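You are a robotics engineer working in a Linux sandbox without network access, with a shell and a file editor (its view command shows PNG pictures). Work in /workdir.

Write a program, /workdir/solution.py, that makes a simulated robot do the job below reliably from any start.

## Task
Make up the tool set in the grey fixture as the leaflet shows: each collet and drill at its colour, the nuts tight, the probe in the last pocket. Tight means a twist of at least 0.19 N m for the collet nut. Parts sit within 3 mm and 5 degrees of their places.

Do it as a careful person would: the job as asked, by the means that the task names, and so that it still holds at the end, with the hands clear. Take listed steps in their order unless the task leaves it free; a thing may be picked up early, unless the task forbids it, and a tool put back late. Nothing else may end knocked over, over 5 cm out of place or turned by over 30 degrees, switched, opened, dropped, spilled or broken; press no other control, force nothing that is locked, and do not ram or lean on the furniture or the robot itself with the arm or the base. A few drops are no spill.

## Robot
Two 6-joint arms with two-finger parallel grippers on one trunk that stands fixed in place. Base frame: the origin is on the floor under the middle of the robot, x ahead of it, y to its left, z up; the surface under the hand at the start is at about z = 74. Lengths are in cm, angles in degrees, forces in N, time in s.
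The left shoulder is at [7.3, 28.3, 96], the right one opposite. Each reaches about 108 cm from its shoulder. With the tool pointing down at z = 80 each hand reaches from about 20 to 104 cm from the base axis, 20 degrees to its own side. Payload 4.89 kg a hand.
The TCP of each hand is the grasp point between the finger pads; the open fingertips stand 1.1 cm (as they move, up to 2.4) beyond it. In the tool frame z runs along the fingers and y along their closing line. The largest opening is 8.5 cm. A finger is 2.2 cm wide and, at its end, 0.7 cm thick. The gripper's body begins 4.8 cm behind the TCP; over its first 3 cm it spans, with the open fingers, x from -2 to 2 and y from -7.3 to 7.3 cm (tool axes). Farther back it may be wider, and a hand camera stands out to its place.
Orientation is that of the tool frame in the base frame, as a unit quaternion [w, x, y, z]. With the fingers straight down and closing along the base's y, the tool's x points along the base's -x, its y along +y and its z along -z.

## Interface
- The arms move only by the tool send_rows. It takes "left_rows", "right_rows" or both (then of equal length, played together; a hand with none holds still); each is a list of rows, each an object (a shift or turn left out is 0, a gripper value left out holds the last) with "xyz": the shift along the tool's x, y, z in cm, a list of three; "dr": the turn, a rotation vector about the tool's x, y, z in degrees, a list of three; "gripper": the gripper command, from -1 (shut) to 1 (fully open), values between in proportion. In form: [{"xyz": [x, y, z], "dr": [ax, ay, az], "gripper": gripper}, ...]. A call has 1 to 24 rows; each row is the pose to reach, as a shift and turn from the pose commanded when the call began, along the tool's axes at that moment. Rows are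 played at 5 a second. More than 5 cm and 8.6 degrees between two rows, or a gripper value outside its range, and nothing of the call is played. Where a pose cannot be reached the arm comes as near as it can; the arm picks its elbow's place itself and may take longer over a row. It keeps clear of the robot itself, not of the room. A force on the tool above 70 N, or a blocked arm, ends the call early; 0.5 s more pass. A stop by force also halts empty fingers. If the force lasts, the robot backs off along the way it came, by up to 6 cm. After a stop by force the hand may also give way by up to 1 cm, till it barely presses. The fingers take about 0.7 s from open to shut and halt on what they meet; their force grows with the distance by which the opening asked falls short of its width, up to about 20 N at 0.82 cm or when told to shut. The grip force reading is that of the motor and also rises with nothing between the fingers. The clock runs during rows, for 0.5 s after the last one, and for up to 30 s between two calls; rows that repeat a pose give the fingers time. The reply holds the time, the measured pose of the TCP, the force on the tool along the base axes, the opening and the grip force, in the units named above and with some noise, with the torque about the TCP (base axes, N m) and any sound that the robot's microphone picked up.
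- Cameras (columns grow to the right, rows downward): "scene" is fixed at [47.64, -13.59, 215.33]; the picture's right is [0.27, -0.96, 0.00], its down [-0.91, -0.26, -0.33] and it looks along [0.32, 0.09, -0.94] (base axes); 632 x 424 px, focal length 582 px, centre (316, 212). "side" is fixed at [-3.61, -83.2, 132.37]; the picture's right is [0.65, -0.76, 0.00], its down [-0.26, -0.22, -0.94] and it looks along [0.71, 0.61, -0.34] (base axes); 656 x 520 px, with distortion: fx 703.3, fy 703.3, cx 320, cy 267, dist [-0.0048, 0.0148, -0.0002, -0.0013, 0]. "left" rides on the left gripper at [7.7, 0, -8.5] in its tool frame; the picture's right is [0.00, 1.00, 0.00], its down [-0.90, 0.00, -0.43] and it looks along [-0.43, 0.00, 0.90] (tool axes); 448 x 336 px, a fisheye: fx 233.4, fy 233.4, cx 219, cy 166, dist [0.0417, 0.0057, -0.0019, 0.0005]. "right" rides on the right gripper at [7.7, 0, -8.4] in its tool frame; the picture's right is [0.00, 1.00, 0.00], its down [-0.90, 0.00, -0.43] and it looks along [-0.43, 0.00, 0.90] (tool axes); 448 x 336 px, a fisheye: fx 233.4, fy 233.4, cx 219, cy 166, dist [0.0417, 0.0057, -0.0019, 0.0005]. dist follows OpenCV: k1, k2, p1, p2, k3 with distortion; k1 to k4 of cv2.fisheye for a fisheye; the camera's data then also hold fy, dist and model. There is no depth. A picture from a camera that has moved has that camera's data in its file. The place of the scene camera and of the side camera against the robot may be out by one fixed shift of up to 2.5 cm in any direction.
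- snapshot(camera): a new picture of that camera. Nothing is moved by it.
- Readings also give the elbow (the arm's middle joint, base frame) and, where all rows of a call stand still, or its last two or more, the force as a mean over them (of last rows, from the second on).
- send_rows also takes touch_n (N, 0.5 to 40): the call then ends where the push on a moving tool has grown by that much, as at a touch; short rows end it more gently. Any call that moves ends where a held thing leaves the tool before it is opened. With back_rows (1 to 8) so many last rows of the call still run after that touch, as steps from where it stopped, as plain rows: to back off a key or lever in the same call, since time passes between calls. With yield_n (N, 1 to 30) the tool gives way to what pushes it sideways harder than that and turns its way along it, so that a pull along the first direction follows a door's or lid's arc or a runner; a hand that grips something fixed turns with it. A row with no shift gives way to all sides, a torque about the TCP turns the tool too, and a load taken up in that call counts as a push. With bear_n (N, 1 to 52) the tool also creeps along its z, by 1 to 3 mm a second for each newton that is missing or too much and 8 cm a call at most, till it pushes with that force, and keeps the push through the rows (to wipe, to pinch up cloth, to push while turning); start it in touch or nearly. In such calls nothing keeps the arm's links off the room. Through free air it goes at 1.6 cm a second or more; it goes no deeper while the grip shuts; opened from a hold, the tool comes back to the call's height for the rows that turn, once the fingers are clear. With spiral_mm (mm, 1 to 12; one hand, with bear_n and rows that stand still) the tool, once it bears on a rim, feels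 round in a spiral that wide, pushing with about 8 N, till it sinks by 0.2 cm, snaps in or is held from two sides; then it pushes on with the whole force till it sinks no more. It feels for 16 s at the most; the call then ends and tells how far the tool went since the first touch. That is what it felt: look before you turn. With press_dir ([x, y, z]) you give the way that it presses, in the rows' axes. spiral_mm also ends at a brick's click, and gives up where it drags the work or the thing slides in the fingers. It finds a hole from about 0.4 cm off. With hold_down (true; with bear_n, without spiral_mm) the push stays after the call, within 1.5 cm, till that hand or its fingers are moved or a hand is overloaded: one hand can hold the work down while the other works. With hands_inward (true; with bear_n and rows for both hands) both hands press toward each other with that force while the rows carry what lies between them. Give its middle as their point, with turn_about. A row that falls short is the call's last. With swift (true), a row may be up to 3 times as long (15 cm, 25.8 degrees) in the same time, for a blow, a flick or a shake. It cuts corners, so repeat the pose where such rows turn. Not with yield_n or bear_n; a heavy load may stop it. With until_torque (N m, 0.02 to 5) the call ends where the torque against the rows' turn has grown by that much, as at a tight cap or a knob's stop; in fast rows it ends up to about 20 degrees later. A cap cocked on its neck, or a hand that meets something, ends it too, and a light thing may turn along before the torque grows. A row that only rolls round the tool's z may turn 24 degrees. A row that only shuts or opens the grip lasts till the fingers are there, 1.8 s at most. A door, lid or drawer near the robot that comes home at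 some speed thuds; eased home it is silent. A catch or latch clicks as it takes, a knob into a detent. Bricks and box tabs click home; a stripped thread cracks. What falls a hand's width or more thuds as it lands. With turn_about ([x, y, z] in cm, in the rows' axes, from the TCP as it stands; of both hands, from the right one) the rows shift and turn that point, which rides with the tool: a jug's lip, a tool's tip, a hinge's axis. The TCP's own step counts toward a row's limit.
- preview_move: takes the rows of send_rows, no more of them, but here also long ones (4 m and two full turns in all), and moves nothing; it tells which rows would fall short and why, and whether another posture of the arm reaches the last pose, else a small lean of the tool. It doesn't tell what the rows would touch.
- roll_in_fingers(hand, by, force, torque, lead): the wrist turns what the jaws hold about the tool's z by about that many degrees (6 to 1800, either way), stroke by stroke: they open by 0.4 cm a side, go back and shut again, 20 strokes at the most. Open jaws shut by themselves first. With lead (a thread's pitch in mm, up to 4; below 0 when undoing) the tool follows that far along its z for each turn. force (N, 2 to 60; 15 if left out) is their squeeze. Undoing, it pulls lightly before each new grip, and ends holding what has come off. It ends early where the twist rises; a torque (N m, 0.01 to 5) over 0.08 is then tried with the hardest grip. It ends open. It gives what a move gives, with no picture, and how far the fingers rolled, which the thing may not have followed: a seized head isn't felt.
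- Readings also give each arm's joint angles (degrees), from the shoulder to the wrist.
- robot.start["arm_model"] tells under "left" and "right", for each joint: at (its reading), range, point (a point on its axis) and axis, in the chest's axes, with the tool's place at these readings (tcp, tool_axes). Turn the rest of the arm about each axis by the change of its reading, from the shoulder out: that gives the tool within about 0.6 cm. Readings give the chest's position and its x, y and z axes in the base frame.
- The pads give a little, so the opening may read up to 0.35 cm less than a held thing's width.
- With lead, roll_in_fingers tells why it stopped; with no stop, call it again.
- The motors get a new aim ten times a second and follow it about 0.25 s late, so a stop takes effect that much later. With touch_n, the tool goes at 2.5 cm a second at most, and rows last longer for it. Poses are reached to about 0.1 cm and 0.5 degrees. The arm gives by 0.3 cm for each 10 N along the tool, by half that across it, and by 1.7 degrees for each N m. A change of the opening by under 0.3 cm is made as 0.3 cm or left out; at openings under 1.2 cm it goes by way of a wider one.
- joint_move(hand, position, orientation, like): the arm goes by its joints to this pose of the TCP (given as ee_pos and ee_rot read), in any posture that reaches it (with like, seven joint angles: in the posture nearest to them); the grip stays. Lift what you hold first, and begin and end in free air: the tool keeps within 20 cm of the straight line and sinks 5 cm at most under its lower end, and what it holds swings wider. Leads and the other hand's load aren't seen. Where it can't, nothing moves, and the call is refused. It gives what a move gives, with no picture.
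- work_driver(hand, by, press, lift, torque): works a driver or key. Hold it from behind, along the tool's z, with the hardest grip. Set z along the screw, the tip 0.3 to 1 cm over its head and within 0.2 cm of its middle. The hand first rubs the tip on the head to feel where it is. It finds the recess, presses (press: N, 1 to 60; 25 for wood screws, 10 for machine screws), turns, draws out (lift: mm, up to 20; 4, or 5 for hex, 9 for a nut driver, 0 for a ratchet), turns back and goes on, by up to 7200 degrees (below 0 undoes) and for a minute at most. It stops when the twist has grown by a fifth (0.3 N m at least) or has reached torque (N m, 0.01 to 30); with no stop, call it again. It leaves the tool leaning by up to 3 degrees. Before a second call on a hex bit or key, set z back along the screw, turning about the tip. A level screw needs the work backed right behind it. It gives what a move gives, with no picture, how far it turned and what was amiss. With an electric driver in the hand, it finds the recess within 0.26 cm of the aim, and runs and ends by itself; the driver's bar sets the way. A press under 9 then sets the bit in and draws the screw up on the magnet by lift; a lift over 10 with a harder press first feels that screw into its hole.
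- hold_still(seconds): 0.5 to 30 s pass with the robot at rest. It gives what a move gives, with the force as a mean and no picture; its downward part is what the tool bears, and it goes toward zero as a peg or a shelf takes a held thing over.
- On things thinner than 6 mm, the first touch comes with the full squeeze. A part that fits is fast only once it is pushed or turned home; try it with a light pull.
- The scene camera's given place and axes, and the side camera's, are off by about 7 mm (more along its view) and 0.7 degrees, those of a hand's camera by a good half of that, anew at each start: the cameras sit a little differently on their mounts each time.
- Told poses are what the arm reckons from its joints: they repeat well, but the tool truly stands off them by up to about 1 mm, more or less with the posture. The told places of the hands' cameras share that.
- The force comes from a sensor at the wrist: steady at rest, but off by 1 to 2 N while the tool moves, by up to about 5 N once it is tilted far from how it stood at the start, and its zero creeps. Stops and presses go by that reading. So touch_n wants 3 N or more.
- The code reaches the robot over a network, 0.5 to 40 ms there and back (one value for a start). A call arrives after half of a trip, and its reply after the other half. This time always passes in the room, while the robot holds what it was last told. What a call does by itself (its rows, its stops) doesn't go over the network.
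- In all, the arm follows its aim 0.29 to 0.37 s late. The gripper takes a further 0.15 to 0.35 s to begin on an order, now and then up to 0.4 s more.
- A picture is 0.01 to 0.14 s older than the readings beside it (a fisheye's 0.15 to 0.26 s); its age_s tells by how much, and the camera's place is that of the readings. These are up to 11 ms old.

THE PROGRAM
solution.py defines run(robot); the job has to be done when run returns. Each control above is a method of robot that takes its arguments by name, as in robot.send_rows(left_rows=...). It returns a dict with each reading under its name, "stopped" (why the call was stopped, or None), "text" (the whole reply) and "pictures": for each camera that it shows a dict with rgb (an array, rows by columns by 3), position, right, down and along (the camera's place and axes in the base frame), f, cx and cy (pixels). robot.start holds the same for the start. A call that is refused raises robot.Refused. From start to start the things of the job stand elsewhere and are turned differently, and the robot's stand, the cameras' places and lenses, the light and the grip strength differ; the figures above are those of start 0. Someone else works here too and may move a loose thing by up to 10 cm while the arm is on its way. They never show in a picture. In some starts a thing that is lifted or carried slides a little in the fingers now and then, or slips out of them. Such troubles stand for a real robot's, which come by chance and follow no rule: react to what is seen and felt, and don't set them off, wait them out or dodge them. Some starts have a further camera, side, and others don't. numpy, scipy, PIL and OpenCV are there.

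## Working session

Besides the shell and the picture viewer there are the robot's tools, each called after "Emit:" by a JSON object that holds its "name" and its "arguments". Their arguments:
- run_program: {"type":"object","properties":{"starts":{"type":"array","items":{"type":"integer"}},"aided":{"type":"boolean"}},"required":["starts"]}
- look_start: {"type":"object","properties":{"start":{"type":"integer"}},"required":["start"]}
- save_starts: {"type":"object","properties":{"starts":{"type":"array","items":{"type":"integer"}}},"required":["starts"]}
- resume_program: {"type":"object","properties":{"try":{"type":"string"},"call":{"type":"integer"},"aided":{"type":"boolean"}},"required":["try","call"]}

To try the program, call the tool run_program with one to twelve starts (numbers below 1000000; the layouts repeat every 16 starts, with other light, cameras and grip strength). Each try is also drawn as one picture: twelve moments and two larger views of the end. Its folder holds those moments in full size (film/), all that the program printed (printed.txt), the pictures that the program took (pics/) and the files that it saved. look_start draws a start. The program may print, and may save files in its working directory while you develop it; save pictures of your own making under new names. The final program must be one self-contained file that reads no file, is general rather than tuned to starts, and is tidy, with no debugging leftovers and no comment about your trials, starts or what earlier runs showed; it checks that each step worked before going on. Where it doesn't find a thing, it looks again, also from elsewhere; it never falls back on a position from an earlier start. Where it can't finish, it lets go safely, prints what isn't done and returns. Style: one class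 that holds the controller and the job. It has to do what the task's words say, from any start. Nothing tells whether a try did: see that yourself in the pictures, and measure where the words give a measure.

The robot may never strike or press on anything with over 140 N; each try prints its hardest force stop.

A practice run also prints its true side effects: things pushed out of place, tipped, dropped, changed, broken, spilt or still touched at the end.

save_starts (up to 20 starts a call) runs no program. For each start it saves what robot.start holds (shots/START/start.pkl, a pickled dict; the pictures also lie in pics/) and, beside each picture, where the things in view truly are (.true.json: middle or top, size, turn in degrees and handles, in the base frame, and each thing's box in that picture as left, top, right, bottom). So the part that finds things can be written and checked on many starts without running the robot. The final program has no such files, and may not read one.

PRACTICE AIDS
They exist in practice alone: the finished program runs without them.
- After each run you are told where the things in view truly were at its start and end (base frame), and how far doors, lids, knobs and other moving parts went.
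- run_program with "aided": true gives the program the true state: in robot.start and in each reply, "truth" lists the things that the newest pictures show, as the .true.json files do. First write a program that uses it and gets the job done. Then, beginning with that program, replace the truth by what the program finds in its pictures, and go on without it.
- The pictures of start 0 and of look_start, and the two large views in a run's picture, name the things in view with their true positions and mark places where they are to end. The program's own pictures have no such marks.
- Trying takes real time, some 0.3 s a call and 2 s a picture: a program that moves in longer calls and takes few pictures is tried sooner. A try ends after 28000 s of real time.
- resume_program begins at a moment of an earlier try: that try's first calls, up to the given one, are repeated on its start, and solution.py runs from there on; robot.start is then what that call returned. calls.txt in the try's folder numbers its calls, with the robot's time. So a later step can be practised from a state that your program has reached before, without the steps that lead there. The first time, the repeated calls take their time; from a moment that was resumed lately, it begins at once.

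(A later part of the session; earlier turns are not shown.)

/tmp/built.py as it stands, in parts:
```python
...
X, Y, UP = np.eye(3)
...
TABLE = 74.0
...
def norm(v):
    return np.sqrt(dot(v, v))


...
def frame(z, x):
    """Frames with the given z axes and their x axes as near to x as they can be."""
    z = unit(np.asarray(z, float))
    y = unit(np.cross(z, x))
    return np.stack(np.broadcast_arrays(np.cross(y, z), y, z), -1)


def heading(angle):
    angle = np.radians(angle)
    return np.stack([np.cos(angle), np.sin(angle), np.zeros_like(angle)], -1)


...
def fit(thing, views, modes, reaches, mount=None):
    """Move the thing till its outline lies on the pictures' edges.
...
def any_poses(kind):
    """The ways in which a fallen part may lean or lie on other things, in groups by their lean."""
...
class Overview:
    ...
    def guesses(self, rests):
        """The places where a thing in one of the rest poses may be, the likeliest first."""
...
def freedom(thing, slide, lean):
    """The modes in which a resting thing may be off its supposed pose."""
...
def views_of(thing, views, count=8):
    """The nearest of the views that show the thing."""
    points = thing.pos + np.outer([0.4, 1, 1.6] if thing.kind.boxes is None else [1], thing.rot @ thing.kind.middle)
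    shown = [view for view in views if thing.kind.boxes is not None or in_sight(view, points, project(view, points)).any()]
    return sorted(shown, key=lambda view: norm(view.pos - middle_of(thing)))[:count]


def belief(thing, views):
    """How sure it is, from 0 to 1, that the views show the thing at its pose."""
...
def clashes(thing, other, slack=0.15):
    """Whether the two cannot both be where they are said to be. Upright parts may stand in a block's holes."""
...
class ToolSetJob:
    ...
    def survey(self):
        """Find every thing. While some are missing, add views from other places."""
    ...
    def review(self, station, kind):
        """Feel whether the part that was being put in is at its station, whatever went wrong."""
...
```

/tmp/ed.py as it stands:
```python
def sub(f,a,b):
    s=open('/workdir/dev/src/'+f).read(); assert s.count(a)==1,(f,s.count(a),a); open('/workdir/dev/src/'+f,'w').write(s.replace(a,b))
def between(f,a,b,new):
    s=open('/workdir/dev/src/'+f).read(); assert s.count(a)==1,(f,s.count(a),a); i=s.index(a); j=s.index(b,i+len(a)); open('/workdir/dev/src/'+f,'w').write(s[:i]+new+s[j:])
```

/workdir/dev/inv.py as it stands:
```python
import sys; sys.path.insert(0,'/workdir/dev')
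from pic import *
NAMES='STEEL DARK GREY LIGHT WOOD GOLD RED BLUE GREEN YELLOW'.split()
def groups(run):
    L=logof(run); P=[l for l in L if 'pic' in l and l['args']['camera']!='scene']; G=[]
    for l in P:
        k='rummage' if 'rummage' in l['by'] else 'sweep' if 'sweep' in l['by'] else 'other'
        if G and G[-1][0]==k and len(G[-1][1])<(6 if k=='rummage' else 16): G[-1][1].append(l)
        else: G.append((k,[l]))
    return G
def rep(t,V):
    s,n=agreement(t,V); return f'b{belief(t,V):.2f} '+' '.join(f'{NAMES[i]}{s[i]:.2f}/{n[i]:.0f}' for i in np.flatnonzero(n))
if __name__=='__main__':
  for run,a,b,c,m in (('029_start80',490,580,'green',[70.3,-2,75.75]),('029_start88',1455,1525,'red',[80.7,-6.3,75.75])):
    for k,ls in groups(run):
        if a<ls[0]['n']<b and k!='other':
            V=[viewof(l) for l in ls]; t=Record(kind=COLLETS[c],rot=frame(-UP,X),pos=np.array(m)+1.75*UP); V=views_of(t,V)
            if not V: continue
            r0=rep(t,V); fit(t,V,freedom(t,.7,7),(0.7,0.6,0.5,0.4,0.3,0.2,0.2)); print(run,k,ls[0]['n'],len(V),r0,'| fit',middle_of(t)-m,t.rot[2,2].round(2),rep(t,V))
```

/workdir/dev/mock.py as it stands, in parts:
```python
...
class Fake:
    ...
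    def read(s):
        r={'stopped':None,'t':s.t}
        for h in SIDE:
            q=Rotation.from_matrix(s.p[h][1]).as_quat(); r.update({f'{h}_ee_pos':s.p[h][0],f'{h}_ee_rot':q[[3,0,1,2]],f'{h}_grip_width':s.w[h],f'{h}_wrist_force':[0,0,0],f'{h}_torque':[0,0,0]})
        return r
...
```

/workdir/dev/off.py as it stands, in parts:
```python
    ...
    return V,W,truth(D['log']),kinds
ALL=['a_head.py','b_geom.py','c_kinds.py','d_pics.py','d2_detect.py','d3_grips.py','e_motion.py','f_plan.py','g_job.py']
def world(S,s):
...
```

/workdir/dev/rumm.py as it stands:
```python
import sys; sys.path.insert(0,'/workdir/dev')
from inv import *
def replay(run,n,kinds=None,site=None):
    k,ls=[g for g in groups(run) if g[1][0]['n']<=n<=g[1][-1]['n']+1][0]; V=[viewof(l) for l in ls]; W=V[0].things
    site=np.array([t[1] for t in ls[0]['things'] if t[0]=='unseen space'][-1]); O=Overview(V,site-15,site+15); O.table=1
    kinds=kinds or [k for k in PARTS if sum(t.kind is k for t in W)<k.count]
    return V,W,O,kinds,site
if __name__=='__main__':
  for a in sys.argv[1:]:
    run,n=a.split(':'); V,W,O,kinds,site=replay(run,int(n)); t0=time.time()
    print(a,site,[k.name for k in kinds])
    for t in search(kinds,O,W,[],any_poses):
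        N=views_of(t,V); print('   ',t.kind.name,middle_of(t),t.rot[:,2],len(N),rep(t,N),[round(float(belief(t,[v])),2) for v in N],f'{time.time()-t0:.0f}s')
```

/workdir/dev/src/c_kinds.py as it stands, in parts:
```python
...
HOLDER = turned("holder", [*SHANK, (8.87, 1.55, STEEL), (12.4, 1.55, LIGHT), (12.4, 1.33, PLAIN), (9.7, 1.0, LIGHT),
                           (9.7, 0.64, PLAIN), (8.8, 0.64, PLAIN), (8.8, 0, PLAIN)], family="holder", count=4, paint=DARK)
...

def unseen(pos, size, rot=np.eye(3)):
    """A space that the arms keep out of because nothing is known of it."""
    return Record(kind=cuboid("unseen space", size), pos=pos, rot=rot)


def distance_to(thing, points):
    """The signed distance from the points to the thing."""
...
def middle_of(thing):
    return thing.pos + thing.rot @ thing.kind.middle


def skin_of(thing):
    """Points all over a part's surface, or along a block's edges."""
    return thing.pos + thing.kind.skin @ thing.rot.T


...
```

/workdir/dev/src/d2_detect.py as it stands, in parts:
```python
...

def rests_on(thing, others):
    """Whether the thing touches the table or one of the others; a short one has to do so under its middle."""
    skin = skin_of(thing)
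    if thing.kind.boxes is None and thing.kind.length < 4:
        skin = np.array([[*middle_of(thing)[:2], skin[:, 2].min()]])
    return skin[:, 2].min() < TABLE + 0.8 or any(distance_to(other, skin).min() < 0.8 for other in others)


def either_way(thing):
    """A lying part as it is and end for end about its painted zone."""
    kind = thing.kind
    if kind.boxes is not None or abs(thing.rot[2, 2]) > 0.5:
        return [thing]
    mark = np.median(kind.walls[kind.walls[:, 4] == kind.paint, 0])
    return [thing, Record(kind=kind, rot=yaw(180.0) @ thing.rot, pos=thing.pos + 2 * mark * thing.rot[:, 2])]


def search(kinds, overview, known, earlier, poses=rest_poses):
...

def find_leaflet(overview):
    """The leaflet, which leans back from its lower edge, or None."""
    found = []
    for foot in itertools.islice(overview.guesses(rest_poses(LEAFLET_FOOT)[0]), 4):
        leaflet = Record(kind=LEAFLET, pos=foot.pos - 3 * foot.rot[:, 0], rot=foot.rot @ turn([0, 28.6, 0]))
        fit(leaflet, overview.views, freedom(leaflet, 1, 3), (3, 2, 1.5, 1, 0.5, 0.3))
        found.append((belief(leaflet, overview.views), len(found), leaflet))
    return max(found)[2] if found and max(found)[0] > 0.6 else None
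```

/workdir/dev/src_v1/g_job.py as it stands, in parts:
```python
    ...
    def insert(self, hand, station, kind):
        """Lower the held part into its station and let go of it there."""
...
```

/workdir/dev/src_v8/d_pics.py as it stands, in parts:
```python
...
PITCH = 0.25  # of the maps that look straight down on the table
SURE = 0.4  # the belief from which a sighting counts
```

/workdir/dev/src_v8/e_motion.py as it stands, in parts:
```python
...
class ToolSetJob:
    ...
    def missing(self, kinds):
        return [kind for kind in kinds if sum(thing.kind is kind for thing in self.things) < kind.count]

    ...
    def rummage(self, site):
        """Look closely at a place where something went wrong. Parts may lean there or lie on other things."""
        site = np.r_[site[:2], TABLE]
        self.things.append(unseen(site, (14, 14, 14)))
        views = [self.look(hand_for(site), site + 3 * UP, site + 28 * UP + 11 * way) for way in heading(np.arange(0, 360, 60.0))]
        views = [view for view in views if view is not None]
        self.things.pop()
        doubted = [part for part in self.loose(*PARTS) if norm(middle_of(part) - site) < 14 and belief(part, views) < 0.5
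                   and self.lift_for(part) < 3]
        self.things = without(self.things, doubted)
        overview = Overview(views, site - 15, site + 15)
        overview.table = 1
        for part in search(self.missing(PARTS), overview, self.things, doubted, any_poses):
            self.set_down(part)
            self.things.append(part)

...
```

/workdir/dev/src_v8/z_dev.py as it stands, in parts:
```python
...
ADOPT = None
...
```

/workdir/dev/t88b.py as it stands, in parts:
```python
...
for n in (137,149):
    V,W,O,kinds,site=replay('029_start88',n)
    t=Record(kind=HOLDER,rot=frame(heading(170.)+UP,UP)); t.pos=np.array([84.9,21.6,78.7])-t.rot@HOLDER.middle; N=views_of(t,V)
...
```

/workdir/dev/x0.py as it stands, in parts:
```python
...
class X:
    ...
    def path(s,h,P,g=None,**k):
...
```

```bash
cd /workdir/dev; cat > t88c.py <<'E'
import sys; sys.path.insert(0,'/workdir/dev')
from rumm import *
def mark(k): return np.median(k.walls[k.walls[:,4]==k.paint,0])
AX=[heading(h)*np.sin(np.radians(l))+UP*np.cos(np.radians(l)) for l,n in((25,6),(55,10),(90,12)) for h in np.arange(n)*360./n]
for n in (137,149,207):
    V,W,O,kinds,site=replay('029_start88',n); m=np.array([84.9,21.5,78.55]); F=[]; t0=time.time()
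    for g in any_poses(HOLDER):
        for x in itertools.islice((x for x in O.guesses(g) if not any(clashes(x,o,.7) for o in W)),4):
            N=views_of(x,V)
            if N: fit(x,N,freedom(x,.7,7),(0.7,0.6,0.5,0.4,0.3,0.2,0.2)); x.belief=belief(x,N); F.append(x)
    F.sort(key=lambda x:-x.belief); print(n,f'{time.time()-t0:.0f}s',[(round(x.belief,2),round(norm(middle_of(x)-m),1)) for x in F[:6]])
    for x in F[:4]:
        c=x.pos+mark(HOLDER)*x.rot[:,2]; R=[]
        for a in AX:
            y=Record(kind=HOLDER,rot=frame(a,X+.01*Y),pos=c-mark(HOLDER)*a); N=views_of(y,V)
            fit(y,N,freedom(y,1.5,14),(1.5,1,0.7,0.5,0.4,0.3,0.2)); R.append((round(belief(y,N),2),round(norm(middle_of(y)-m),1)))
        print('   ',(c-(m+1.67*np.array([-.69,.18,.71]))).round(1),[(float(a),float(b)) for a,b in sorted(R)[::-1][:5]],f'{time.time()-t0:.0f}s')
E
cd ..; time python3 dev/t88c.py
```

```text
137 12s [(np.float64(0.24), np.float64(2.5)), (np.float64(0.23), np.float64(2.6)), (np.float64(0.2), np.float64(3.3)), (np.float64(0.19), np.float64(3.3)), (np.float64(0.19), np.float64(4.3)), (np.float64(0.18), np.float64(8.3))]
    [0.  1.7 0.3] [(0.32, 5.2), (0.28, 5.1), (0.26, 4.3), (0.26, 2.5), (0.24, 4.1)] 13s
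    [-0.6  1.   1.5] [(0.36, 1.2), (0.26, 3.2), (0.2, 3.4), (0.19, 4.1), (0.19, 4.0)] 15s
    [-0.2  0.  -0.2] [(0.54, 0.1), (0.54, 0.0), (0.51, 0.3), (0.41, 0.8), (0.31, 0.7)] 17s
    [0.5 1.7 0.4] [(0.32, 5.1), (0.27, 4.9), (0.25, 4.2), (0.25, 2.5), (0.25, 2.5)] 19s
149 9s [(np.float64(0.25), np.float64(5.5)), (np.float64(0.25), np.float64(2.5)), (np.float64(0.24), np.float64(2.8)), (np.float64(0.24), np.float64(3.0)), (np.float64(0.23), np.float64(2.7)), (np.float64(0.23), np.float64(6.0))]
    [-2.4  1.3  1. ] [(0.24, 5.4), (0.23, 6.1), (0.23, 5.4), (0.22, 5.8), (0.22, 3.8)] 11s
    [ 0.4 -0.4 -0.5] [(0.52, 0.1), (0.52, 0.1), (0.49, 0.3), (0.47, 0.4), (0.4, 0.6)] 12s
    [0.4 1.5 0.6] [(0.24, 5.2), (0.24, 2.6), (0.24, 2.5), (0.23, 3.5), (0.23, 2.9)] 14s
    [0.3 1.7 0.5] [(0.24, 5.1), (0.24, 3.0), (0.24, 2.5), (0.23, 3.5), (0.23, 2.7)] 16s
207 8s [(np.float64(0.25), np.float64(2.9)), (np.float64(0.24), np.float64(2.6)), (np.float64(0.24), np.float64(2.6)), (np.float64(0.2), np.float64(8.5)), (np.float64(0.19), np.float64(3.3)), (np.float64(0.19), np.float64(7.7))]
    [ 0.1 -0.3 -0.3] [(0.55, 0.1), (0.54, 0.1), (0.37, 0.8), (0.31, 2.5), (0.31, 0.6)] 10s
    [0.  1.7 0.4] [(0.33, 5.2), (0.26, 5.1), (0.26, 4.1), (0.26, 2.5), (0.25, 4.3)] 12s
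    [-0.6  1.   1.4] [(0.36, 1.3), (0.25, 3.3), (0.2, 2.8), (0.19, 1.9), (0.18, 4.6)] 13s
    [-4.9  2.6 -2.9] [(0.25, 7.9), (0.2, 8.3), (0.2, 4.9), (0.18, 8.5), (0.17, 6.8)] 15s
real	0m52.244s
user	0m52.006s
sys	0m0.448s
```

```bash
cd /workdir/dev; python3 - <<'E'
from ed import *
between('d2_detect.py','def either_way(thing):','def find_leaflet','''def swung(thing, axis):
    """A part turned about its painted zone till its axis points that way."""
    kind = thing.kind
    mark = np.median(kind.walls[kind.walls[:, 4] == kind.paint, 0])
    return Record(kind=kind, rot=frame(axis, UP + 0.01 * X), pos=thing.pos + mark * (thing.rot[:, 2] - axis))


def either_way(thing):
    """A lying part as it is and end for end."""
    lying = thing.kind.boxes is None and abs(thing.rot[2, 2]) < 0.5
    return [thing, swung(thing, thing.rot[:, 2] * [-1, -1, 1])] if lying else [thing]


def tried(things, overview, slack):
    """Those of the guessed things that are in view, fitted, each with its belief."""
    for thing in things:
        near = overview.near if overview.near and thing.rot[2, 2] > 0.9 else views_of(thing, overview.views)
        if near:
            fit(thing, near, freedom(thing, slack, 10 * slack), (slack, 0.85 * slack, 0.5, 0.4, 0.3, 0.2, 0.2))
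            thing.belief = belief(thing, near)
            yield thing


def surest(fitted, known):
    """Those of the fitted things that are believed and go together with the known ones and with each other."""
    taken = []
    for thing in sorted(fitted, key=lambda thing: -thing.belief * (thing.kind.length * thing.kind.radius) ** 0.2):
        others = known + taken
        if (thing.belief > SURE and lacking(thing.kind, others) and rests_on(thing, others)
                and not any(clashes(thing, other) for other in others)):
            taken.append(thing)
    return taken


def search(kinds, overview, known, earlier, fallen=False):
    """The things of these kinds that the views show besides the known ones.

    The guesses come from the overview, the blocks' holes and where things were earlier. They are fitted
    in rounds, and a round skips those that the surest things so far explain. Fallen parts may lean in any
    way, so the best guesses for those that aren't found are tried again in other leans.
    """
    streams = [(kind, overview.guesses(rests)) for kind in kinds for rests in (any_poses if fallen else rest_poses)(kind)]
    for kind in kinds:
        places = [(block.pos + block.rot @ hole, np.eye(3)) for block in known
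                  if kind.family in getattr(block.kind, "holds", ()) for hole in block.kind.holes]
        places = [(thing.pos, thing.rot) for thing in earlier if thing.kind is kind] + places
        streams.append((kind, iter([Record(kind=kind, pos=pos, rot=rot) for pos, rot in places])))
    fitted = []
    for _ in range(4):
        sure = known + [thing for thing in surest(fitted, known) if thing.belief > 0.62]
        for kind, stream in streams:
            free = (guess for guess in stream if not any(clashes(guess, other, 0.7) for other in sure))
            for guess in itertools.islice(free, lacking(kind, sure) + 3 if lacking(kind, sure) else 0):
                fitted += tried(either_way(guess), overview, 0.7)
    found = known + surest(fitted, known)
    for kind in (kind for kind in kinds if fallen and lacking(kind, found)):
        hints = [thing for thing in fitted if thing.kind is kind and not any(clashes(thing, other, 0.7) for other in found)]
        for hint in sorted(hints, key=lambda thing: -thing.belief)[:5]:
            fitted += tried((swung(hint, axis) for axis in LEANS), overview, 1.4)
    return surest(fitted, known)


''')
sub('d_pics.py','''SURE = 0.4  # the belief from which a sighting counts
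''','''SURE = 0.4  # the belief from which a sighting counts
LEANS = [np.sin(np.radians(lean)) * way + np.cos(np.radians(lean)) * UP
         for lean, count in ((25, 6), (55, 10), (90, 12), (125, 8)) for way in heading(np.arange(count) * 360 / count)]
''')
sub('c_kinds.py','''def unseen(pos''','''def lacking(kind, things):
    """How many of a kind aren't among the things."""
    return max(kind.count - sum(thing.kind is kind for thing in things), 0)


def unseen(pos''')
sub('e_motion.py','if sum(thing.kind is kind for thing in self.things) < kind.count]','if lacking(kind, self.things)]')
sub('e_motion.py','doubted, any_poses):','doubted, fallen=True):')
E
cd ..; sed -i 's/\[\],any_poses)/[],True)/' dev/rumm.py; grep -n "any_poses\|either_way" dev/*.py dev/src/z_dev.py | cut -c1-140; python3 dev/rumm.py 029_start88:137 029_start88:149 029_start88:207 029_start80:548 029_start88:1509
```

```text
dev/rum.py:11:for rests in any_poses(PROBE):
dev/t80.py:7:    g=any_poses(COLLETS[c])[-1]; print(len(g),g[0].rot[2,2],[ (len(x),x[0].rot[2,2].round(2)) for x in any_poses(COLLETS[c])])
dev/t88.py:10:    for g in any_poses(HOLDER)[1:5]:
dev/t88b.py:10:    for g in any_poses(HOLDER)[1:5]:
dev/t88c.py:7:    for g in any_poses(HOLDER):
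029_start88:137 [86.88 20.29 74.  ] ['holder', 'blue collet']
    holder [84.98 21.46 78.57] [-0.71  0.19  0.68] 6 b0.54 STEEL0.24/690 DARK0.64/349 [0.66, 0.45, 0.58, 0.52, 0.61, 0.44] 39s
    blue collet [85.68  5.22 82.59] [ 0.54  0.39 -0.75] 3 b0.47 STEEL0.54/54 BLUE0.45/82 [0.41, 0.54, 0.45] 39s
029_start88:149 [89.94 13.02 74.  ] ['holder']
029_start88:207 [86.88 20.29 74.  ] ['holder', 'blue collet']
    blue collet [85.68  5.23 82.6 ] [ 0.48  0.39 -0.79] 3 b0.46 STEEL0.54/54 BLUE0.45/82 [0.45, 0.5, 0.44] 48s
029_start80:548 [71.05 -1.95 74.  ] ['green collet']
    green collet [70.27 -1.97 75.65] [-0.02  0.01 -1.  ] 6 b0.70 GREY1.00/114 [0.19, 0.19, 0.19, 0.19, 0.19, 0.19] 4s
029_start88:1509 [75.2  -4.09 74.  ] ['holder', 'red collet', 'blue collet']
    red collet [80.55 -6.28 75.53] [-0.02 -0.03 -1.  ] 6 b0.61 GREY0.91/114 [0.19, 0.19, 0.19, 0.15, 0.16, 0.11] 46s
```

```bash
cd /workdir/dev; python3 - <<'E'
from ed import *
sub('d2_detect.py','(slack, 0.85 * slack, 0.5, 0.4, 0.3, 0.2, 0.2))','reaches)')
sub('d2_detect.py','''each with its belief."""
''','''each with its belief."""
    reaches = [reach for reach in (1.4, 1, 0.7, 0.6, 0.5, 0.4, 0.3, 0.2, 0.2) if reach <= slack]
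''')
between('d2_detect.py','def swung(thing, axis):','def either_way','''def mark_of(part):
    """The middle of a part's painted zone."""
    walls = part.kind.walls
    return part.pos + np.median(walls[walls[:, 4] == part.kind.paint, 0]) * part.rot[:, 2]


def swung(part, axis):
    """A part turned about its painted zone till its axis points that way."""
    mark = mark_of(part)
    return Record(kind=part.kind, rot=frame(axis, UP + 0.01 * X), pos=mark - norm(mark - part.pos) * axis)


''')
between('d2_detect.py','        for hint in sorted(hints','    return surest(fitted, known)','''        for _ in range(6):
            if hint := max(hints, key=lambda thing: thing.belief, default=None):
                fitted += tried((swung(hint, axis) for axis in LEANS), overview, 1.4)
                hints = [thing for thing in hints if norm(mark_of(thing) - mark_of(hint)) > 0.8]
''')
between('d2_detect.py','def rests_on(thing, others):','def mark_of','''def rests_on(thing, others):
    """Whether the thing touches the table or one of the others.

    A short part has to be borne under its middle, and to touch two things if it leans.
    """
    def touching(points):
        return int(points[:, 2].min() < TABLE + 0.8) + sum(distance_to(other, points).min() < 0.8 for other in others)

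    skin = skin_of(thing)
    if thing.kind.boxes is not None or thing.kind.length > 4:
        return touching(skin) > 0
    if 0.35 < abs(thing.rot[2, 2]) < 0.9:
        return touching(skin) > 1
    return touching(np.array([[*middle_of(thing)[:2], skin[:, 2].min()]])) > 0


''')
E
cd ..; python3 dev/rumm.py 029_start88:137 029_start88:149 029_start88:207 029_start88:1509
```

```text
029_start88:137 [86.88 20.29 74.  ] ['holder', 'blue collet']
    holder [84.96 21.47 78.55] [-0.71  0.19  0.68] 6 b0.54 STEEL0.24/684 DARK0.64/351 [0.66, 0.44, 0.58, 0.52, 0.61, 0.45] 50s
029_start88:149 [89.94 13.02 74.  ] ['holder']
029_start88:207 [86.88 20.29 74.  ] ['holder', 'blue collet']
    holder [84.95 21.49 78.51] [-0.7   0.19  0.69] 6 b0.55 STEEL0.25/683 DARK0.65/354 [0.68, 0.44, 0.59, 0.53, 0.61, 0.46] 47s
029_start88:1509 [75.2  -4.09 74.  ] ['holder', 'red collet', 'blue collet']
    red collet [80.55 -6.28 75.53] [-0.02 -0.03 -1.  ] 6 b0.61 GREY0.91/114 [0.19, 0.19, 0.19, 0.15, 0.16, 0.11] 51s
```

```bash
cd /workdir; cat dev/mka.sh dev/mks.sh dev/mk.sh dev/dg.sh; cat dev/src/z_dev.py; sed -n 95,128p runs/029_start88/calls.txt | cut -c1-110; grep -n "" runs/029_start88/out.txt | head -20 | cut -c1-200
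```

```text
#!/bin/bash
/workdir/dev/mk.sh z_dev.py; sed -i "s/^ADOPT = None/ADOPT = $1/; s/need(belief(fixture, views) > 0.65/need(belief(fixture, views) > 0.3/" /workdir/solution.py
#!/bin/bash
/workdir/dev/mk.sh z_dev.py; sed -i "s/^STRESS = 0/STRESS = $1/" /workdir/solution.py
#!/bin/bash
cd /workdir/dev/src
cat a_head.py b_geom.py c_kinds.py d_pics.py d2_detect.py d3_grips.py e_motion.py f_plan.py g_job.py $@ > /workdir/solution.py
python3 -m py_compile /workdir/solution.py && wc -l /workdir/solution.py
#!/bin/bash
cd /workdir/runs; for d in $1_*; do echo == $d; grep "STRESS DROP\|Mishap\|END\|NOTE\|GAVE\|Trace\|Error\|held thing\|Not done\|load True" $d/out.txt | grep -v "heard: thud\|slipped out\|didn't come up" | sed 's/^ *//; s/stopped in row.*held thing.*/SLIP/' | cut -c1-130 | uniq -c | sed 's/^ *1 //' ; grep twists $d/out.txt | sed 's/.*\(.\{12\}\)$/\1/' | tr '\n' ' '; echo; done


RESUME = None
ADOPT = None
STRESS = 0
LIMIT = 2200


def run(robot):
    import sys, pickle, time, traceback, functools
    out = open("out.txt", "w", buffering=1)
    sys.stdout = out
    np.set_printoptions(precision=2, suppress=True, linewidth=200)
    log, state = [], Record(depth=0, truth=[], calls=0, load=None, timer=1e9, listed=[], all=[])
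    dice = np.random.default_rng(int(robot.start["pictures"]["scene"]["rgb"].sum()) if STRESS else 0)

    class Spy:
        start = robot.start
        Refused = robot.Refused
        def __getattr__(s, name):
            def call(**args):
                hand = "left" if "left_rows" in args else "right"
                if STRESS and name == "send_rows" and job.load[hand] and job.load[hand] is not state.load:
                    state.load = job.load[hand]; p = STRESS * (0.5 if state.load.kind.length > 11 else 1)
                    state.timer = dice.integers(2, 50) if dice.random() < p else 1e9
                if STRESS and name == "send_rows" and job.load[hand]:
                    rows = args[hand + "_rows"]; state.timer -= len(rows)
                    if state.timer < 0:
                        key, still = hand + "_rows", {"xyz": [0, 0, 0], "dr": [0, 0, 0]}
                        call_(**{key: rows[:len(rows) + state.timer + 1]}); state.timer = 1e9
                        call_(**{key: [{**still, "gripper": (job.load[hand].width + 0.8) / 4.25 - 1}] * 3})
                        r = dict(call_(**{key: [{**still, "gripper": -1}]})); r["stopped"] = "STRESS"
                        print(f"#{state.calls} STRESS DROP {job.load[hand].kind.name} at {np.array(r[hand + '_ee_pos']) - job.fixture.pos} w{r[hand + '_grip_width']}")
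                        return r
                return call_(**args)
            def call_(**args):
                r = getattr(robot, name)(**args)
                state.calls += 1
                if state.calls > LIMIT: raise SystemExit("LIMIT")
                if r.get("truth"): state.truth = r["truth"]; state.all = (state.all + r["truth"])[-250:]
                entry = dict(n=state.calls, name=name, args={k: v for k, v in args.items() if "rows" not in k},
                             read={k: v for k, v in r.items() if k not in ("pictures", "truth")})
                if name == "snapshot":
                    pic = dict(r["pictures"][args["camera"]]); pic["rgb"] = cv2.imencode(".png", np.asarray(pic["rgb"]))[1]
                    pack = lambda t: t and (t.kind.name, t.pos, t.rot)
                    entry.update(pic=pic, truth=r.get("truth"), read={k: v for k, v in job.reading.items() if k not in ("pictures", "truth")},
                                 by=[f.name for f in traceback.extract_stack()[:-1] if f.name not in ("traced",)][-6:],
                                 mount={h: m.copy() for h, m in job.mount.items()}, things=[pack(t) for t in job.things],
                                 load={h: pack(t) for h, t in job.load.items()})
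                log.append(entry)
                if r.get("stopped"): print("  " * state.depth + f"#{state.calls} {r['stopped'][:58]}")
                for line in r.get("text", "").split("\n"):
                    if "out of reach" in line or "heard" in line: print("  " * state.depth + f"#{state.calls} NOTE {line[:200]}")
                return r
            return call

    def true_of(t):
        name = lambda n: n.replace('collet holder','holder').replace('setting ','').replace('collet nut','nut').replace('-topped','').replace('-banded','')
        c = [q for q in state.truth if name(q["name"]) == t.kind.name]
        if not c: return ""
        q = min(c, key=lambda q: norm(middle_of(t) - q["centre"]))
        return f" err{middle_of(t) - q['centre']}t{q.get('tilt', 0)}"

    def show(v):
        if isinstance(v, Record):
            if hasattr(v, "kind"): return f"{v.kind.name}{middle_of(v)}t{np.degrees(np.arccos(np.clip(v.rot[2, 2], -1, 1))):.0f}" + true_of(v)
            if hasattr(v, "parts"): return v.name
            if hasattr(v, "push"): return f"shove({v.hand} push{v.push[:2]} z{v.rot[:, 2]} s{v.score:.2f})"
            if hasattr(v, "thing"): return f"plan({v.hand} {show(v.thing)} z{v.rot[:, 2]} cam{v.rot[2, 0]:.1f} w{v.grip.span:.2f} o{v.opening:.1f} s{v.score:.2f})" + (f" slide{v.slide.shift[:2]}{v.slide.angle}" if hasattr(v, 'slide') else '')
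            if hasattr(v, "way") and hasattr(v, "hand"): return f"stroke({v.hand} {len(v.pos)} z{v.rot[0][:, 2]} cam{v.rot[0][2, 0]:.1f})"
            return getattr(v, "name", "_")
        if isinstance(v, (list, tuple)): return "[" + ",".join(show(x) for x in v[:5]) + "]"
        return f"{v:.2f}" if isinstance(v, (float, np.floating)) else str(v)

    def trace(name, before):
        plain = getattr(ToolSetJob, name)
        def traced(self, *a, **k):
            if before: print("  " * state.depth + f"#{state.calls} t{self.reading.get('t', 0):.0f} {name} " + " ".join(show(x) for x in a))
            state.depth += before
            try: r = plain(self, *a, **k)
            except Trouble as e:
                if not hasattr(e, "told"): print("  " * state.depth + f"#{state.calls} TROUBLE in {name}: {e}"); e.told = 1
                raise
            finally: state.depth -= before
            if name == "refind": print("  " * state.depth + f"#{state.calls} refind {show(a[0])} b{belief(a[0], a[1]):.2f} n{len(a[1])}")
            elif name == "check_load": print("  " * state.depth + f"#{state.calls} load {r} {show(self.held(a[0]))} w{self.reading[a[0] + '_grip_width']}")
            elif name == "feel": print("  " * state.depth + f"#{state.calls} feel {r} above {above_place(a[0]):.2f} {show(a[0])} F{log[-2]['read']['left_wrist_force'][2]},{log[-2]['read']['right_wrist_force'][2]}")
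            elif name == "twist_felt": state.tw = getattr(state, "tw", []) + [r]
            elif name == "tighten": print("  " * state.depth + f"twists {np.array(state.tw[::2]) - state.tw[1::2]}"); state.tw = []
            elif name in ("take_stock", "rummage"):
                seen = {(t.kind.name, *np.round(middle_of(t) / 1.0)) for t in state.listed}
                new = [t for t in self.loose(*PARTS, RACK, TRAY, BLOCK) if not any(u.kind is t.kind and norm(middle_of(u) - middle_of(t)) < 0.3 for u in state.listed)]
                print("\n".join([f"    {name} #{state.calls} cpu{time.process_time():.0f} {show(a)} missing {[k.name for k in self.missing(PARTS)]}"] + ["    " + show(t) + f" b{getattr(t, 'belief', 0):.2f}" for t in new]))
                for k in self.missing(PARTS):
                    print("      truth", [(q["name"], q["centre"], q.get("tilt")) for q in state.all if k.name.split()[-1] in q["name"].split()[-1] and k.name.split()[0] in q["name"] and all(norm(middle_of(t) - q["centre"]) > 1 for t in self.things if t.kind is k)][-2:])
                state.listed = [Record(**vars(t)) for t in self.things]
            elif r is not None and name not in ("inspect", "carry", "fetch"): print("  " * state.depth + f"-> {name} {show(r)}" + (" " + show(a[1]) if name == "height_of" else ""))
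            return r
        setattr(ToolSetJob, name, traced)

    for name in "survey fill stage pick let_go review drag shove budge lower tighten".split():
        if hasattr(ToolSetJob, name): trace(name, 1)
    for name in "take_stock rummage refind check_load release feel twist_felt stroke_for inspect carry fetch seat make_handy shove_for".split():
        if hasattr(ToolSetJob, name): trace(name, 0)
    job = ToolSetJob(Spy())
    kinds = {id(k): i for i, k in enumerate([FIXTURE, RACK, TRAY, BLOCK, LEAFLET, *PARTS])}
    class Out(pickle.Pickler):
        def persistent_id(s, o): return kinds.get(id(o))
    class In(pickle.Unpickler):
        def persistent_load(s, i): return [FIXTURE, RACK, TRAY, BLOCK, LEAFLET, *PARTS][i]
    def saving(plain):
        def call(*a):
            d = {k: v for k, v in vars(job).items() if k not in ("robot", "views", "overview", "fill", "survey", "free") and not callable(v)}
            d["reading"] = {k: v for k, v in job.reading.items() if k not in ("pictures",)}
            d["overview"] = Record(corner=job.overview.corner, shape=job.overview.shape, table=np.uint8(job.overview.table))
            Out(open(f"state{state.calls}.pkl", "wb")).dump(d)
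            return plain(*a)
        return call
    job.fill = saving(job.fill)
    job.make_handy = saving(job.make_handy)
    if RESUME:
        import io, zlib, base64
        vars(job).update(In(io.BytesIO(zlib.decompress(base64.b64decode(RESUME[1])))).load()); state.calls = RESUME[0]
        todo = job.to_do
        if todo: job.clear_out = lambda: None; job.steps = lambda: todo
        job.step = None; job.unsure = False
    if ADOPT:
        job.opening = {h: robot.start[h + "_grip_width"] for h in SIDE}
        job.find_fixture(0); todo = []
        for i, (station, kind) in enumerate(job.steps()):
            if i in ADOPT[0]: station.parts.append(Record(kind=kind, pos=station.pos + HEIGHTS[kind.family][0] * UP, rot=np.eye(3)))
            else: todo.append((station, kind))
        job.mishaps = [(np.array(ADOPT[1]), np.eye(3))]; job.survey(); job.unsure = False
        job.clear_out = lambda: None; job.steps = lambda: todo[:ADOPT[2]]
    if STRESS:
        if STRESS > 0.3: job.tighten = lambda nut: print("nut above", job.height_of(nut))
        globals().update(ATTEMPTS=4, ROUNDS=1)
    t0 = time.time()
    print("START", robot.start.get("t"))
    try:
        job.run()
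    except BaseException:
        traceback.print_exc(file=out)
    print(f"END calls {state.calls} sim {job.reading.get('t')} real {time.time() - t0:.0f} cpu {time.process_time():.0f} mem {__import__('resource').getrusage(0).ru_maxrss // 1000}")
    pickle.dump(log, open("log.pkl", "wb"))
95 240.2 s send_rows
96 240.2 s snapshot
97 242.4 s send_rows
98 242.5 s snapshot
99 243.4 s send_rows
100 249.0 s send_rows
101 250.1 s send_rows
102 254.7 s send_rows
103 254.8 s snapshot
104 257.7 s send_rows
105 257.7 s snapshot
106 260.6 s send_rows
107 260.6 s snapshot
108 263.7 s send_rows
109 263.7 s snapshot
110 266.7 s send_rows
111 266.8 s snapshot
112 269.3 s send_rows
113 269.3 s snapshot
114 271.6 s send_rows
115 271.6 s snapshot
116 274.1 s send_rows
117 274.1 s snapshot
118 309.6 s send_rows
119 309.6 s snapshot
120 312.2 s send_rows
121 312.2 s snapshot
122 314.6 s send_rows
123 314.6 s snapshot
124 326.5 s send_rows
125 332.1 s send_rows
126 333.6 s send_rows
127 333.6 s snapshot
128 336.0 s send_rows
1:START 0.0
2:#0 t0 let_go 
3:#0 t0 survey 
4:    take_stock #45 cpu72 [] missing []
5:    rack[81.02 28.93 81.5 ]t0 b0.71
6:    drill block[ 76.94 -17.46  77.4 ]t0 b0.83
7:    tray[77.5   9.48 75.4 ]t0 b0.97
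8:    rack[ 73.27 -33.67  81.5 ]t0 b0.66
9:    holder[100.33  26.34  76.08]t91 err[ 0.03  0.04 -0.12]t90 b0.80
10:    holder[ 98.37 -34.1   76.1 ]t91 err[-0.13  0.2  -0.1 ]t90 b0.80
11:    probe[ 80.54 -33.04  83.84]t0 err[-0.06  0.06 -0.06]t0 b0.66
12:    blue collet[84.08 22.12 75.84]t2 err[-0.02 -0.08  0.14]t0 b0.97
13:    holder[65.2  30.81 76.07]t90 err[ 0.    0.01 -0.13]t90 b0.66
14:    nut[ 67.38 -12.62  75.05]t3 err[-1.12 -7.72 -0.05]t0 b0.93
15:    nut[68.5  -4.86 75.09]t2 err[ 0.    0.04 -0.01]t0 b0.92
16:    green collet[82.38  0.5  75.85]t4 err[-0.12  0.    0.15]t0 b0.90
17:    nut[66.35  2.76 75.03]t4 err[ 0.05 -0.04 -0.07]t0 b0.89
18:    nut[63.76 10.81 75.07]t4 err[-0.04  0.01 -0.03]t0 b0.83
19:    holder[77.35 34.04 80.42]t10 err[-0.05 -0.06 -0.08]t10 b0.51
20:    red collet[75.12 -3.96 76.01]t2 err[-0.08  0.04  0.31]t0 b0.71
```

```bash
cd /workdir; grep -n "STRESS DROP nut" -A22 runs/029_start84/out.txt | grep -v "refind\|  load" | cut -c1-170 | head -90; dev/mka.sh "((), (86.9,20.3,74), 8)"
```

```text
287:#847 STRESS DROP nut at [-1.12 16.28 25.06] w0.0
288-    #847 TROUBLE in carry: the nut slipped out
289-Mishap: the nut slipped out.
290-#847 t2026 let_go 
291-#849 t2030 review red nut
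292-  #853 stopped in row 9 (left hand): the force on the tool change
293-  #854 feel True above 0.35 nut[94.89 18.06 87.67]t0 err[0.19 0.36 0.17]t21 F-1.3,0.8
294-#854 t2043 survey 
295-    take_stock #891 cpu449 [] missing []
296-    rummage #906 cpu450 [[94.86 18.04 97.2 ]] missing []
297-#906 t2139 fill red nut
298-  #910 stopped in row 15 (left hand): the force on the tool chang
299-  #911 feel True above 0.44 nut[94.89 18.06 87.76]t0 err[0.09 0.36 0.26]t20 F-0.4,0.8
300-nut above 0.43519642048228846
301-#911 t2154 fill blue nut
303-  #916 t2175 pick plan(left nut[72.95  8.66 75.12]t0 err[-0.15  0.16  0.02]t0 z[ 0.5  -0.29 -0.82] cam-0.6 w4.15 o6.4 s2.77) [_,_]
306-  #924 t2193 lower left nut[94.87 10.1  87.62]t0 err[ 0.07 -7.6   0.12]t20 9.50
307-    #926 load False nut[94.88 10.17 97.09]t0 err[-0.12  0.07 -0.01]t0 w4.22
308-    #928 stopped in row 24 (left hand): the force on the tool chang
309-    -> release nut[94.87 10.05 87.78]t0 err[-0.13  0.05 -0.02]t0
--
334:#979 STRESS DROP nut at [-1.05 -8.37 16.7 ] w3.96
335-    -> release nut[94.91 -5.97 88.96]t0 err[-0.09 -0.07  1.16]t0
336-  -> lower nut[94.91 -5.97 88.96]t0 err[-0.09 -0.07  1.16]t0
337-  #984 stopped in row 15 (right hand): the force on the tool chan
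338-  #985 feel True above 0.50 nut[94.91 -5.89 87.82]t0 err[-0.09  0.01  0.02]t0 F-1.1,-0.3
339-nut above 0.49519642048229073
340-#985 t2346 fill last probe
342-  #990 t2358 pick plan(right probe[101.66 -25.47  76.23]t93 err[0.16 0.03 0.03]t94 z[ 0.58 -0.05 -0.81] cam0.5 w4.00 o5.0 s1.70) [_,_]
345-  #998 t2377 lower right probe[ 95.02 -13.98  84.9 ]t0 err[-6.58 11.52  6.7 ]t93 8.40
346-    #1001 load False probe[ 94.99 -14.01  93.27]t0 err[ 0.09 -0.01 -0.03]t1 w3.96
347-    -> release probe[ 95.   -13.9   84.92]t0 err[0.2  0.3  0.22]t4
348-  -> lower probe[ 95.   -13.9   84.92]t0 err[0.2  0.3  0.22]t4
349-  #1008 stopped in row 17 (right hand): the force on the tool chan
350-  #1009 feel True above 0.59 probe[ 95.02 -13.98  84.69]t0 err[ 0.32  0.22 -0.01]t4 F-1.4,-0.1
351-  -> stroke_for stroke(right 14 z[ 0.    0.57 -0.82] cam-0.6)
352-  #1014 stopped in row 14 (right hand): the torque grew by the amo
353-  #1019 stopped in row 18 (right hand): the force on the tool chan
354-  #1020 feel True above 0.01 probe[ 95.02 -13.98  84.11]t0 err[0.02 0.12 0.01]t0 F-0.8,0.2
355-#1020 t2434 let_go 
356-END calls 1021 sim 2439.1 real 1829 cpu 493 mem 435
2150 /workdir/solution.py
```

Emit:
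{"name": "resume_program", "arguments": {"try": "029_start88", "call": 102, "aided": true}}

```text
start 88: the program ran to its end; ended at 1689 s after 566 calls; force stops 0; side effects: none; picture: runs/030_start88/film.png
truly, at the start (base frame, cm): collet holder middle [77.4, 34.1, 80.5], turned 154.0 degrees; red-topped collet middle [75.2, -4.0, 75.7], turned 130.0 degrees; red-banded drill middle [77.4, -15.1, 79.0], turned -99.0 degrees; collet holder middle [65.2, 30.8, 76.2], turned -81.0 degrees; blue-topped collet middle [84.1, 22.2, 75.7], turned 71.0 degrees; blue-banded drill middle [75.9, -25.0, 79.2], turned -99.0 degrees; collet holder middle [100.3, 26.3, 76.2], turned -77.0 degrees; green-topped collet middle [82.5, 0.5, 75.7], turned -175.0 degrees; green-banded drill middle [78.1, -10.1, 79.5], turned -99.0 degrees; collet holder middle [98.5, -34.3, 76.2], turned -49.0 degrees; yellow-topped collet middle [79.0, 22.3, 75.7], turned 150.0 degrees; yellow-banded drill middle [76.6, -20.0, 79.7], turned -99.0 degrees; setting probe middle [80.6, -33.1, 83.9], turned -73.0 degrees; collet nut middle [63.8, 10.8, 75.1], turned -162.0 degrees; collet nut middle [66.3, 2.8, 75.1], turned 63.0 degrees; collet nut middle [68.5, -4.9, 75.1], turned 120.0 degrees
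truly, at the end (base frame, cm): collet holder middle [90.0, 13.0, 81.0], turned -91.0 degrees; red-topped collet middle [90.0, 13.0, 86.5], turned 143.0 degrees; red-banded drill middle [77.4, -15.1, 79.0], turned -99.0 degrees; collet holder middle [90.0, 5.0, 81.0], turned -90.0 degrees; blue-topped collet middle [90.0, 4.9, 86.5], turned -47.0 degrees; blue-banded drill middle [75.9, -25.0, 79.2], turned -99.0 degrees; collet holder middle [90.0, -11.0, 81.0], turned -92.0 degrees; green-topped collet middle [90.0, -3.0, 86.5], turned -171.0 degrees; green-banded drill middle [78.1, -10.1, 79.5], turned -99.0 degrees; collet holder middle [90.0, -3.0, 81.0], turned -91.0 degrees; yellow-topped collet middle [90.0, -11.0, 86.5], turned 101.0 degrees; yellow-banded drill middle [76.6, -20.0, 79.7], turned -99.0 degrees; setting probe middle [80.6, -33.1, 83.9], turned -73.0 degrees; collet nut middle [63.8, 10.8, 75.1], turned -162.0 degrees; collet nut middle [66.3, 2.8, 75.1], turned 63.0 degrees; collet nut middle [68.5, -4.9, 75.1], turned 120.0 degrees
```

```bash
cd /workdir; dev/dg.sh 030; grep -v "  load\|feel\|stopped" runs/030_start88/out.txt | sed -n '1,3p;24,75p' | cut -c1-190
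```

```text
== 030_start88
Mishap: no blue collet is to be seen.
END calls 566 sim 1688.6 real 398 cpu 342 mem 526

#38 t316 survey 
    take_stock #82 cpu48 [] missing ['holder', 'blue collet']
    drill block[ 76.94 -17.44  77.4 ]t0 b0.82
    rummage #96 cpu100 [[86.9 20.3 74. ]] missing ['blue collet']
    holder[84.89 21.5  78.66]t45 err[-0.01 -0.1  -0.04]t45 b0.56
    yellow collet[78.94 22.19 75.75]t0 err[-0.06 -0.11  0.05]t0 b0.41
      truth [('blue-topped collet', [83.1, 22.1, 75.7], 0), ('blue-topped collet', [83.1, 22.1, 75.7], 0)]
    take_stock #141 cpu158 [] missing ['blue collet']
    yellow collet[79.09 22.26 76.08]t7 err[ 0.09 -0.04  0.38]t0 b0.43
      truth [('blue-topped collet', [83.1, 22.1, 75.7], 0), ('blue-topped collet', [83.1, 22.1, 75.7], 0)]
    rummage #155 cpu185 [[86.9 20.3 74. ]] missing ['blue collet']
    yellow collet[78.94 22.23 75.75]t0 err[-0.06 -0.07  0.05]t0 b0.40
      truth [('blue-topped collet', [83.1, 22.1, 75.7], 0), ('blue-topped collet', [83.1, 22.1, 75.7], 0)]
    take_stock #201 cpu247 [] missing ['blue collet']
      truth [('blue-topped collet', [83.1, 22.1, 75.7], 0), ('blue-topped collet', [83.1, 22.1, 75.7], 0)]
    rummage #215 cpu271 [[86.9 20.3 74. ]] missing ['blue collet']
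      truth [('blue-topped collet', [83.1, 22.1, 75.7], 0), ('blue-topped collet', [83.1, 22.1, 75.7], 0)]
START 254.7
#215 t803 fill red holder
  #223 refind holder[84.7  21.62 78.67]t45 err[-0.2   0.02 -0.03]t45 b0.55 n2
  #223 t852 pick plan(right holder[84.7  21.62 78.67]t45 err[-0.2   0.02 -0.03]t45 z[ 0.32  0.48 -0.82] cam-0.2 w4.60 o6.8 s2.91) [_,_]
    #226 refind holder[84.69 21.48 78.67]t45 err[-0.21 -0.12 -0.03]t45 b0.33 n1
    #226 refind holder[84.74 21.65 78.62]t46 err[-0.16  0.05 -0.08]t45 b0.48 n3
  #230 t866 lower right holder[89.95 13.03 81.8 ]t0 err[ 5.15 -8.57  1.2 ]t45 8.40
    #232 load False holder[89.99 13.08 90.19]t0 err[-0.01  0.08 -0.01]t1 w4.61
    -> release holder[89.95 13.   81.75]t0 err[-0.05  0.    0.05]t0
  -> lower holder[89.95 13.   81.75]t0 err[-0.05  0.    0.05]t0
  -> stroke_for stroke(left 21 z[ 0.21  0.37 -0.91] cam-0.4)
  -> stroke_for stroke(left 21 z[ 0.21  0.37 -0.91] cam-0.4)
#264 t960 fill blue holder
  #269 refind holder[65.13 30.84 76.33]t92 err[-0.07  0.04  0.13]t90 b0.56 n2
  #269 t973 pick plan(left holder[65.13 30.84 76.33]t92 err[-0.07  0.04  0.13]t90 z[ 0.23  0.58 -0.78] cam0.5 w4.60 o6.8 s1.09) [_,_]
    #273 refind holder[65.14 30.81 76.33]t92 err[-0.06  0.01  0.13]t90 b0.56 n1
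    #273 refind holder[65.12 30.83 76.39]t93 err[-0.08  0.03  0.19]t90 b0.54 n3
  #277 t992 lower left holder[89.94  5.03 81.8 ]t0 err[-0.06 -7.97  0.8 ]t0 8.40
    #279 load False holder[89.99  5.09 90.2 ]t0 err[-0.31 -0.21 -0.1 ]t4 w4.56
    -> release holder[90.01  4.97 81.83]t0 err[-0.09 -0.13  0.13]t0
  -> lower holder[90.01  4.97 81.83]t0 err[-0.09 -0.13  0.13]t0
  -> stroke_for stroke(left 21 z[ 0.35  0.46 -0.82] cam-0.6)
#298 t1052 fill green holder
  #298 t1052 stage right holder[ 98.4  -34.08  76.27]t90 err[-0.1   0.22  0.07]t90 holder[89.94 -2.97 81.8 ]t0 err[-0.06 -7.97  0.8 ]t0 8.40
    #306 refind holder[ 98.37 -34.14  76.38]t93 err[-0.13  0.16  0.18]t90 b0.58 n2
    #306 t1076 pick plan(right holder[ 98.37 -34.14  76.38]t93 err[-0.13  0.16  0.18]t90 z[ 0.16  0.21 -0.96] cam0.1 w4.60 o6.8 s1.90) [_,_]
      #309 refind holder[ 98.31 -34.06  76.38]t93 err[-0.19  0.24  0.18]t90 b0.71 n1
      #309 refind holder[ 98.34 -34.11  76.41]t94 err[-0.16  0.19  0.21]t90 b0.64 n3
    #315 load False holder[ 83.89 -44.9   79.2 ]t90 err[ 0.09 -0.    0.3 ]t87 w4.61
    -> release holder[ 83.93 -44.92  76.53]t90 err[ 0.23 -0.52  0.33]t90
  #323 refind holder[ 83.58 -44.29  76.27]t90 err[-0.12  0.11  0.07]t90 b0.65 n2
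  #323 t1111 pick plan(right holder[ 83.58 -44.29  76.27]t90 err[-0.12  0.11  0.07]t90 z[ 0.65  0.1  -0.75] cam-0.6 w4.60 o6.8 s2.40) [_,_]
    #326 refind holder[ 83.35 -44.26  76.27]t90 err[-0.35  0.14  0.07]t90 b0.66 n1
    #326 refind holder[ 83.58 -44.27  76.28]t91 err[-0.12  0.13  0.08]t90 b0.66 n3
  #330 t1127 lower right holder[89.94 -2.97 81.8 ]t0 err[-0.06 -7.97  0.8 ]t0 8.40
    #333 load False holder[89.93 -2.98 90.19]t0 err[-0.17 -0.08 -0.01]t1 w4.56
    -> release holder[89.91 -3.   81.77]t0 err[-0.19 -0.1   0.07]t0
  -> lower holder[89.91 -3.   81.77]t0 err[-0.19 -0.1   0.07]t0
```

```bash
cd /workdir; grep -n " fill \|STRESS\|Mishap" runs/029_start80/out.txt | head -20 | cut -c1-150; sed -n 490,498p runs/029_start80/calls.txt;  sed -n 852,858p runs/029_start84/calls.txt
```

```text
50:#112 t371 fill red holder
64:#148 t464 fill blue holder
71:#168 STRESS DROP holder at [-1.23  7.03 17.89] w0.0
73:Mishap: the holder slipped out.
83:#232 t655 fill blue holder
89:#248 t698 fill green holder
110:#307 t855 fill yellow holder
116:#324 STRESS DROP holder at [ -7.64 -45.04   7.17] w0.0
118:Mishap: the holder slipped out.
126:#387 t1039 fill yellow holder
140:#422 t1127 fill red red collet
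151:#445 t1183 fill blue blue collet
162:#470 t1242 fill green green collet
167:#486 STRESS DROP green collet at [-18.94   1.01   5.24] w1.92
169:Mishap: the green collet didn't come up.
204:#786 t2002 fill yellow yellow collet
215:#810 t2068 fill green green collet
217:Mishap: no green collet is to be seen.
252:#1091 t2701 fill green green collet
254:Mishap: no green collet is to be seen.
490 1292.8 s send_rows
491 1298.3 s send_rows
492 1302.3 s send_rows
493 1304.5 s send_rows
494 1310.1 s send_rows
495 1311.9 s send_rows
496 1316.7 s send_rows
497 1316.7 s snapshot
498 1319.5 s send_rows
852 2038.4 s send_rows
853 2040.8 s send_rows
854 2042.8 s send_rows
855 2047.4 s send_rows
856 2048.9 s send_rows
857 2053.6 s send_rows
858 2053.6 s snapshot
```

```bash
cd /workdir; python3 - <<'E'
s=open('dev/src/z_dev.py').read()
a='''        job.mishaps = [(np.array(ADOPT[1]), np.eye(3))]; job.survey(); job.unsure = False
'''
b='''        job.mishaps = [(np.array(ADOPT[1]), np.eye(3))]
        if len(ADOPT) > 3: job.step = todo[0]; job.review(*job.step)
        job.survey(); job.unsure = False
'''
assert a in s; open('dev/src/z_dev.py','w').write(s.replace(a,b))
E
dev/mka.sh "((0,1,2,3,4,5), (70.3,-2,74), 1)"
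```

```text
2152 /workdir/solution.py
```

Emit:
{"name": "resume_program", "arguments": {"try": "029_start80", "call": 496, "aided": true}}

```text
start 80: the program ran to its end; ended at 1626 s after 149 calls; force stops 0; side effects: none; picture: runs/031_start80/film.png
truly, at the start (base frame, cm): collet holder middle [106.5, 30.6, 76.2], turned 78.0 degrees; red-topped collet middle [77.4, 5.5, 76.2], turned -90.0 degrees; red-banded drill middle [77.5, -13.3, 79.0], turned -92.0 degrees; collet holder middle [94.4, 23.9, 76.3], turned -75.0 degrees; blue-topped collet middle [81.7, 19.1, 75.7], turned -152.0 degrees; blue-banded drill middle [77.0, -23.3, 79.2], turned -92.0 degrees; collet holder middle [87.5, 41.2, 76.2], turned -91.0 degrees; green-topped collet middle [72.5, -1.9, 75.1], turned -97.0 degrees; green-banded drill middle [77.7, -8.3, 79.5], turned -92.0 degrees; collet holder middle [88.2, -27.1, 76.2], turned -1.0 degrees; yellow-topped collet middle [83.4, 4.8, 75.7], turned 6.0 degrees; yellow-banded drill middle [77.3, -18.3, 79.7], turned -92.0 degrees; setting probe middle [103.5, -37.5, 76.1], turned 57.0 degrees; collet nut middle [68.1, 13.6, 75.1], turned 124.0 degrees; collet nut middle [68.0, 3.1, 75.1], turned -85.0 degrees; collet nut middle [70.0, -9.2, 75.1], turned -86.0 degrees
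truly, at the end (base frame, cm): collet holder middle [90.0, -2.9, 81.0], turned 90.0 degrees; red-topped collet middle [90.0, 12.9, 86.5], turned -81.0 degrees; red-banded drill middle [77.5, -13.3, 79.0], turned -92.0 degrees; collet holder middle [90.0, 13.0, 81.0], turned -91.0 degrees; blue-topped collet middle [89.9, 5.0, 86.5], turned -166.0 degrees; blue-banded drill middle [77.0, -23.3, 79.2], turned -92.0 degrees; collet holder middle [90.0, 5.0, 81.0], turned -90.0 degrees; green-topped collet middle [90.0, -2.9, 86.5], turned 58.0 degrees; green-banded drill middle [77.7, -8.3, 79.5], turned -92.0 degrees; collet holder middle [90.0, -11.0, 81.0], turned -91.0 degrees; yellow-topped collet middle [83.4, 4.8, 75.7], turned 6.0 degrees; yellow-banded drill middle [77.3, -18.3, 79.7], turned -92.0 degrees; setting probe middle [103.5, -37.5, 76.1], turned 57.0 degrees; collet nut middle [68.1, 13.6, 75.1], turned 124.0 degrees; collet nut middle [68.0, 3.1, 75.1], turned -85.0 degrees; collet nut middle [70.0, -9.2, 75.1], turned -86.0 degrees
```

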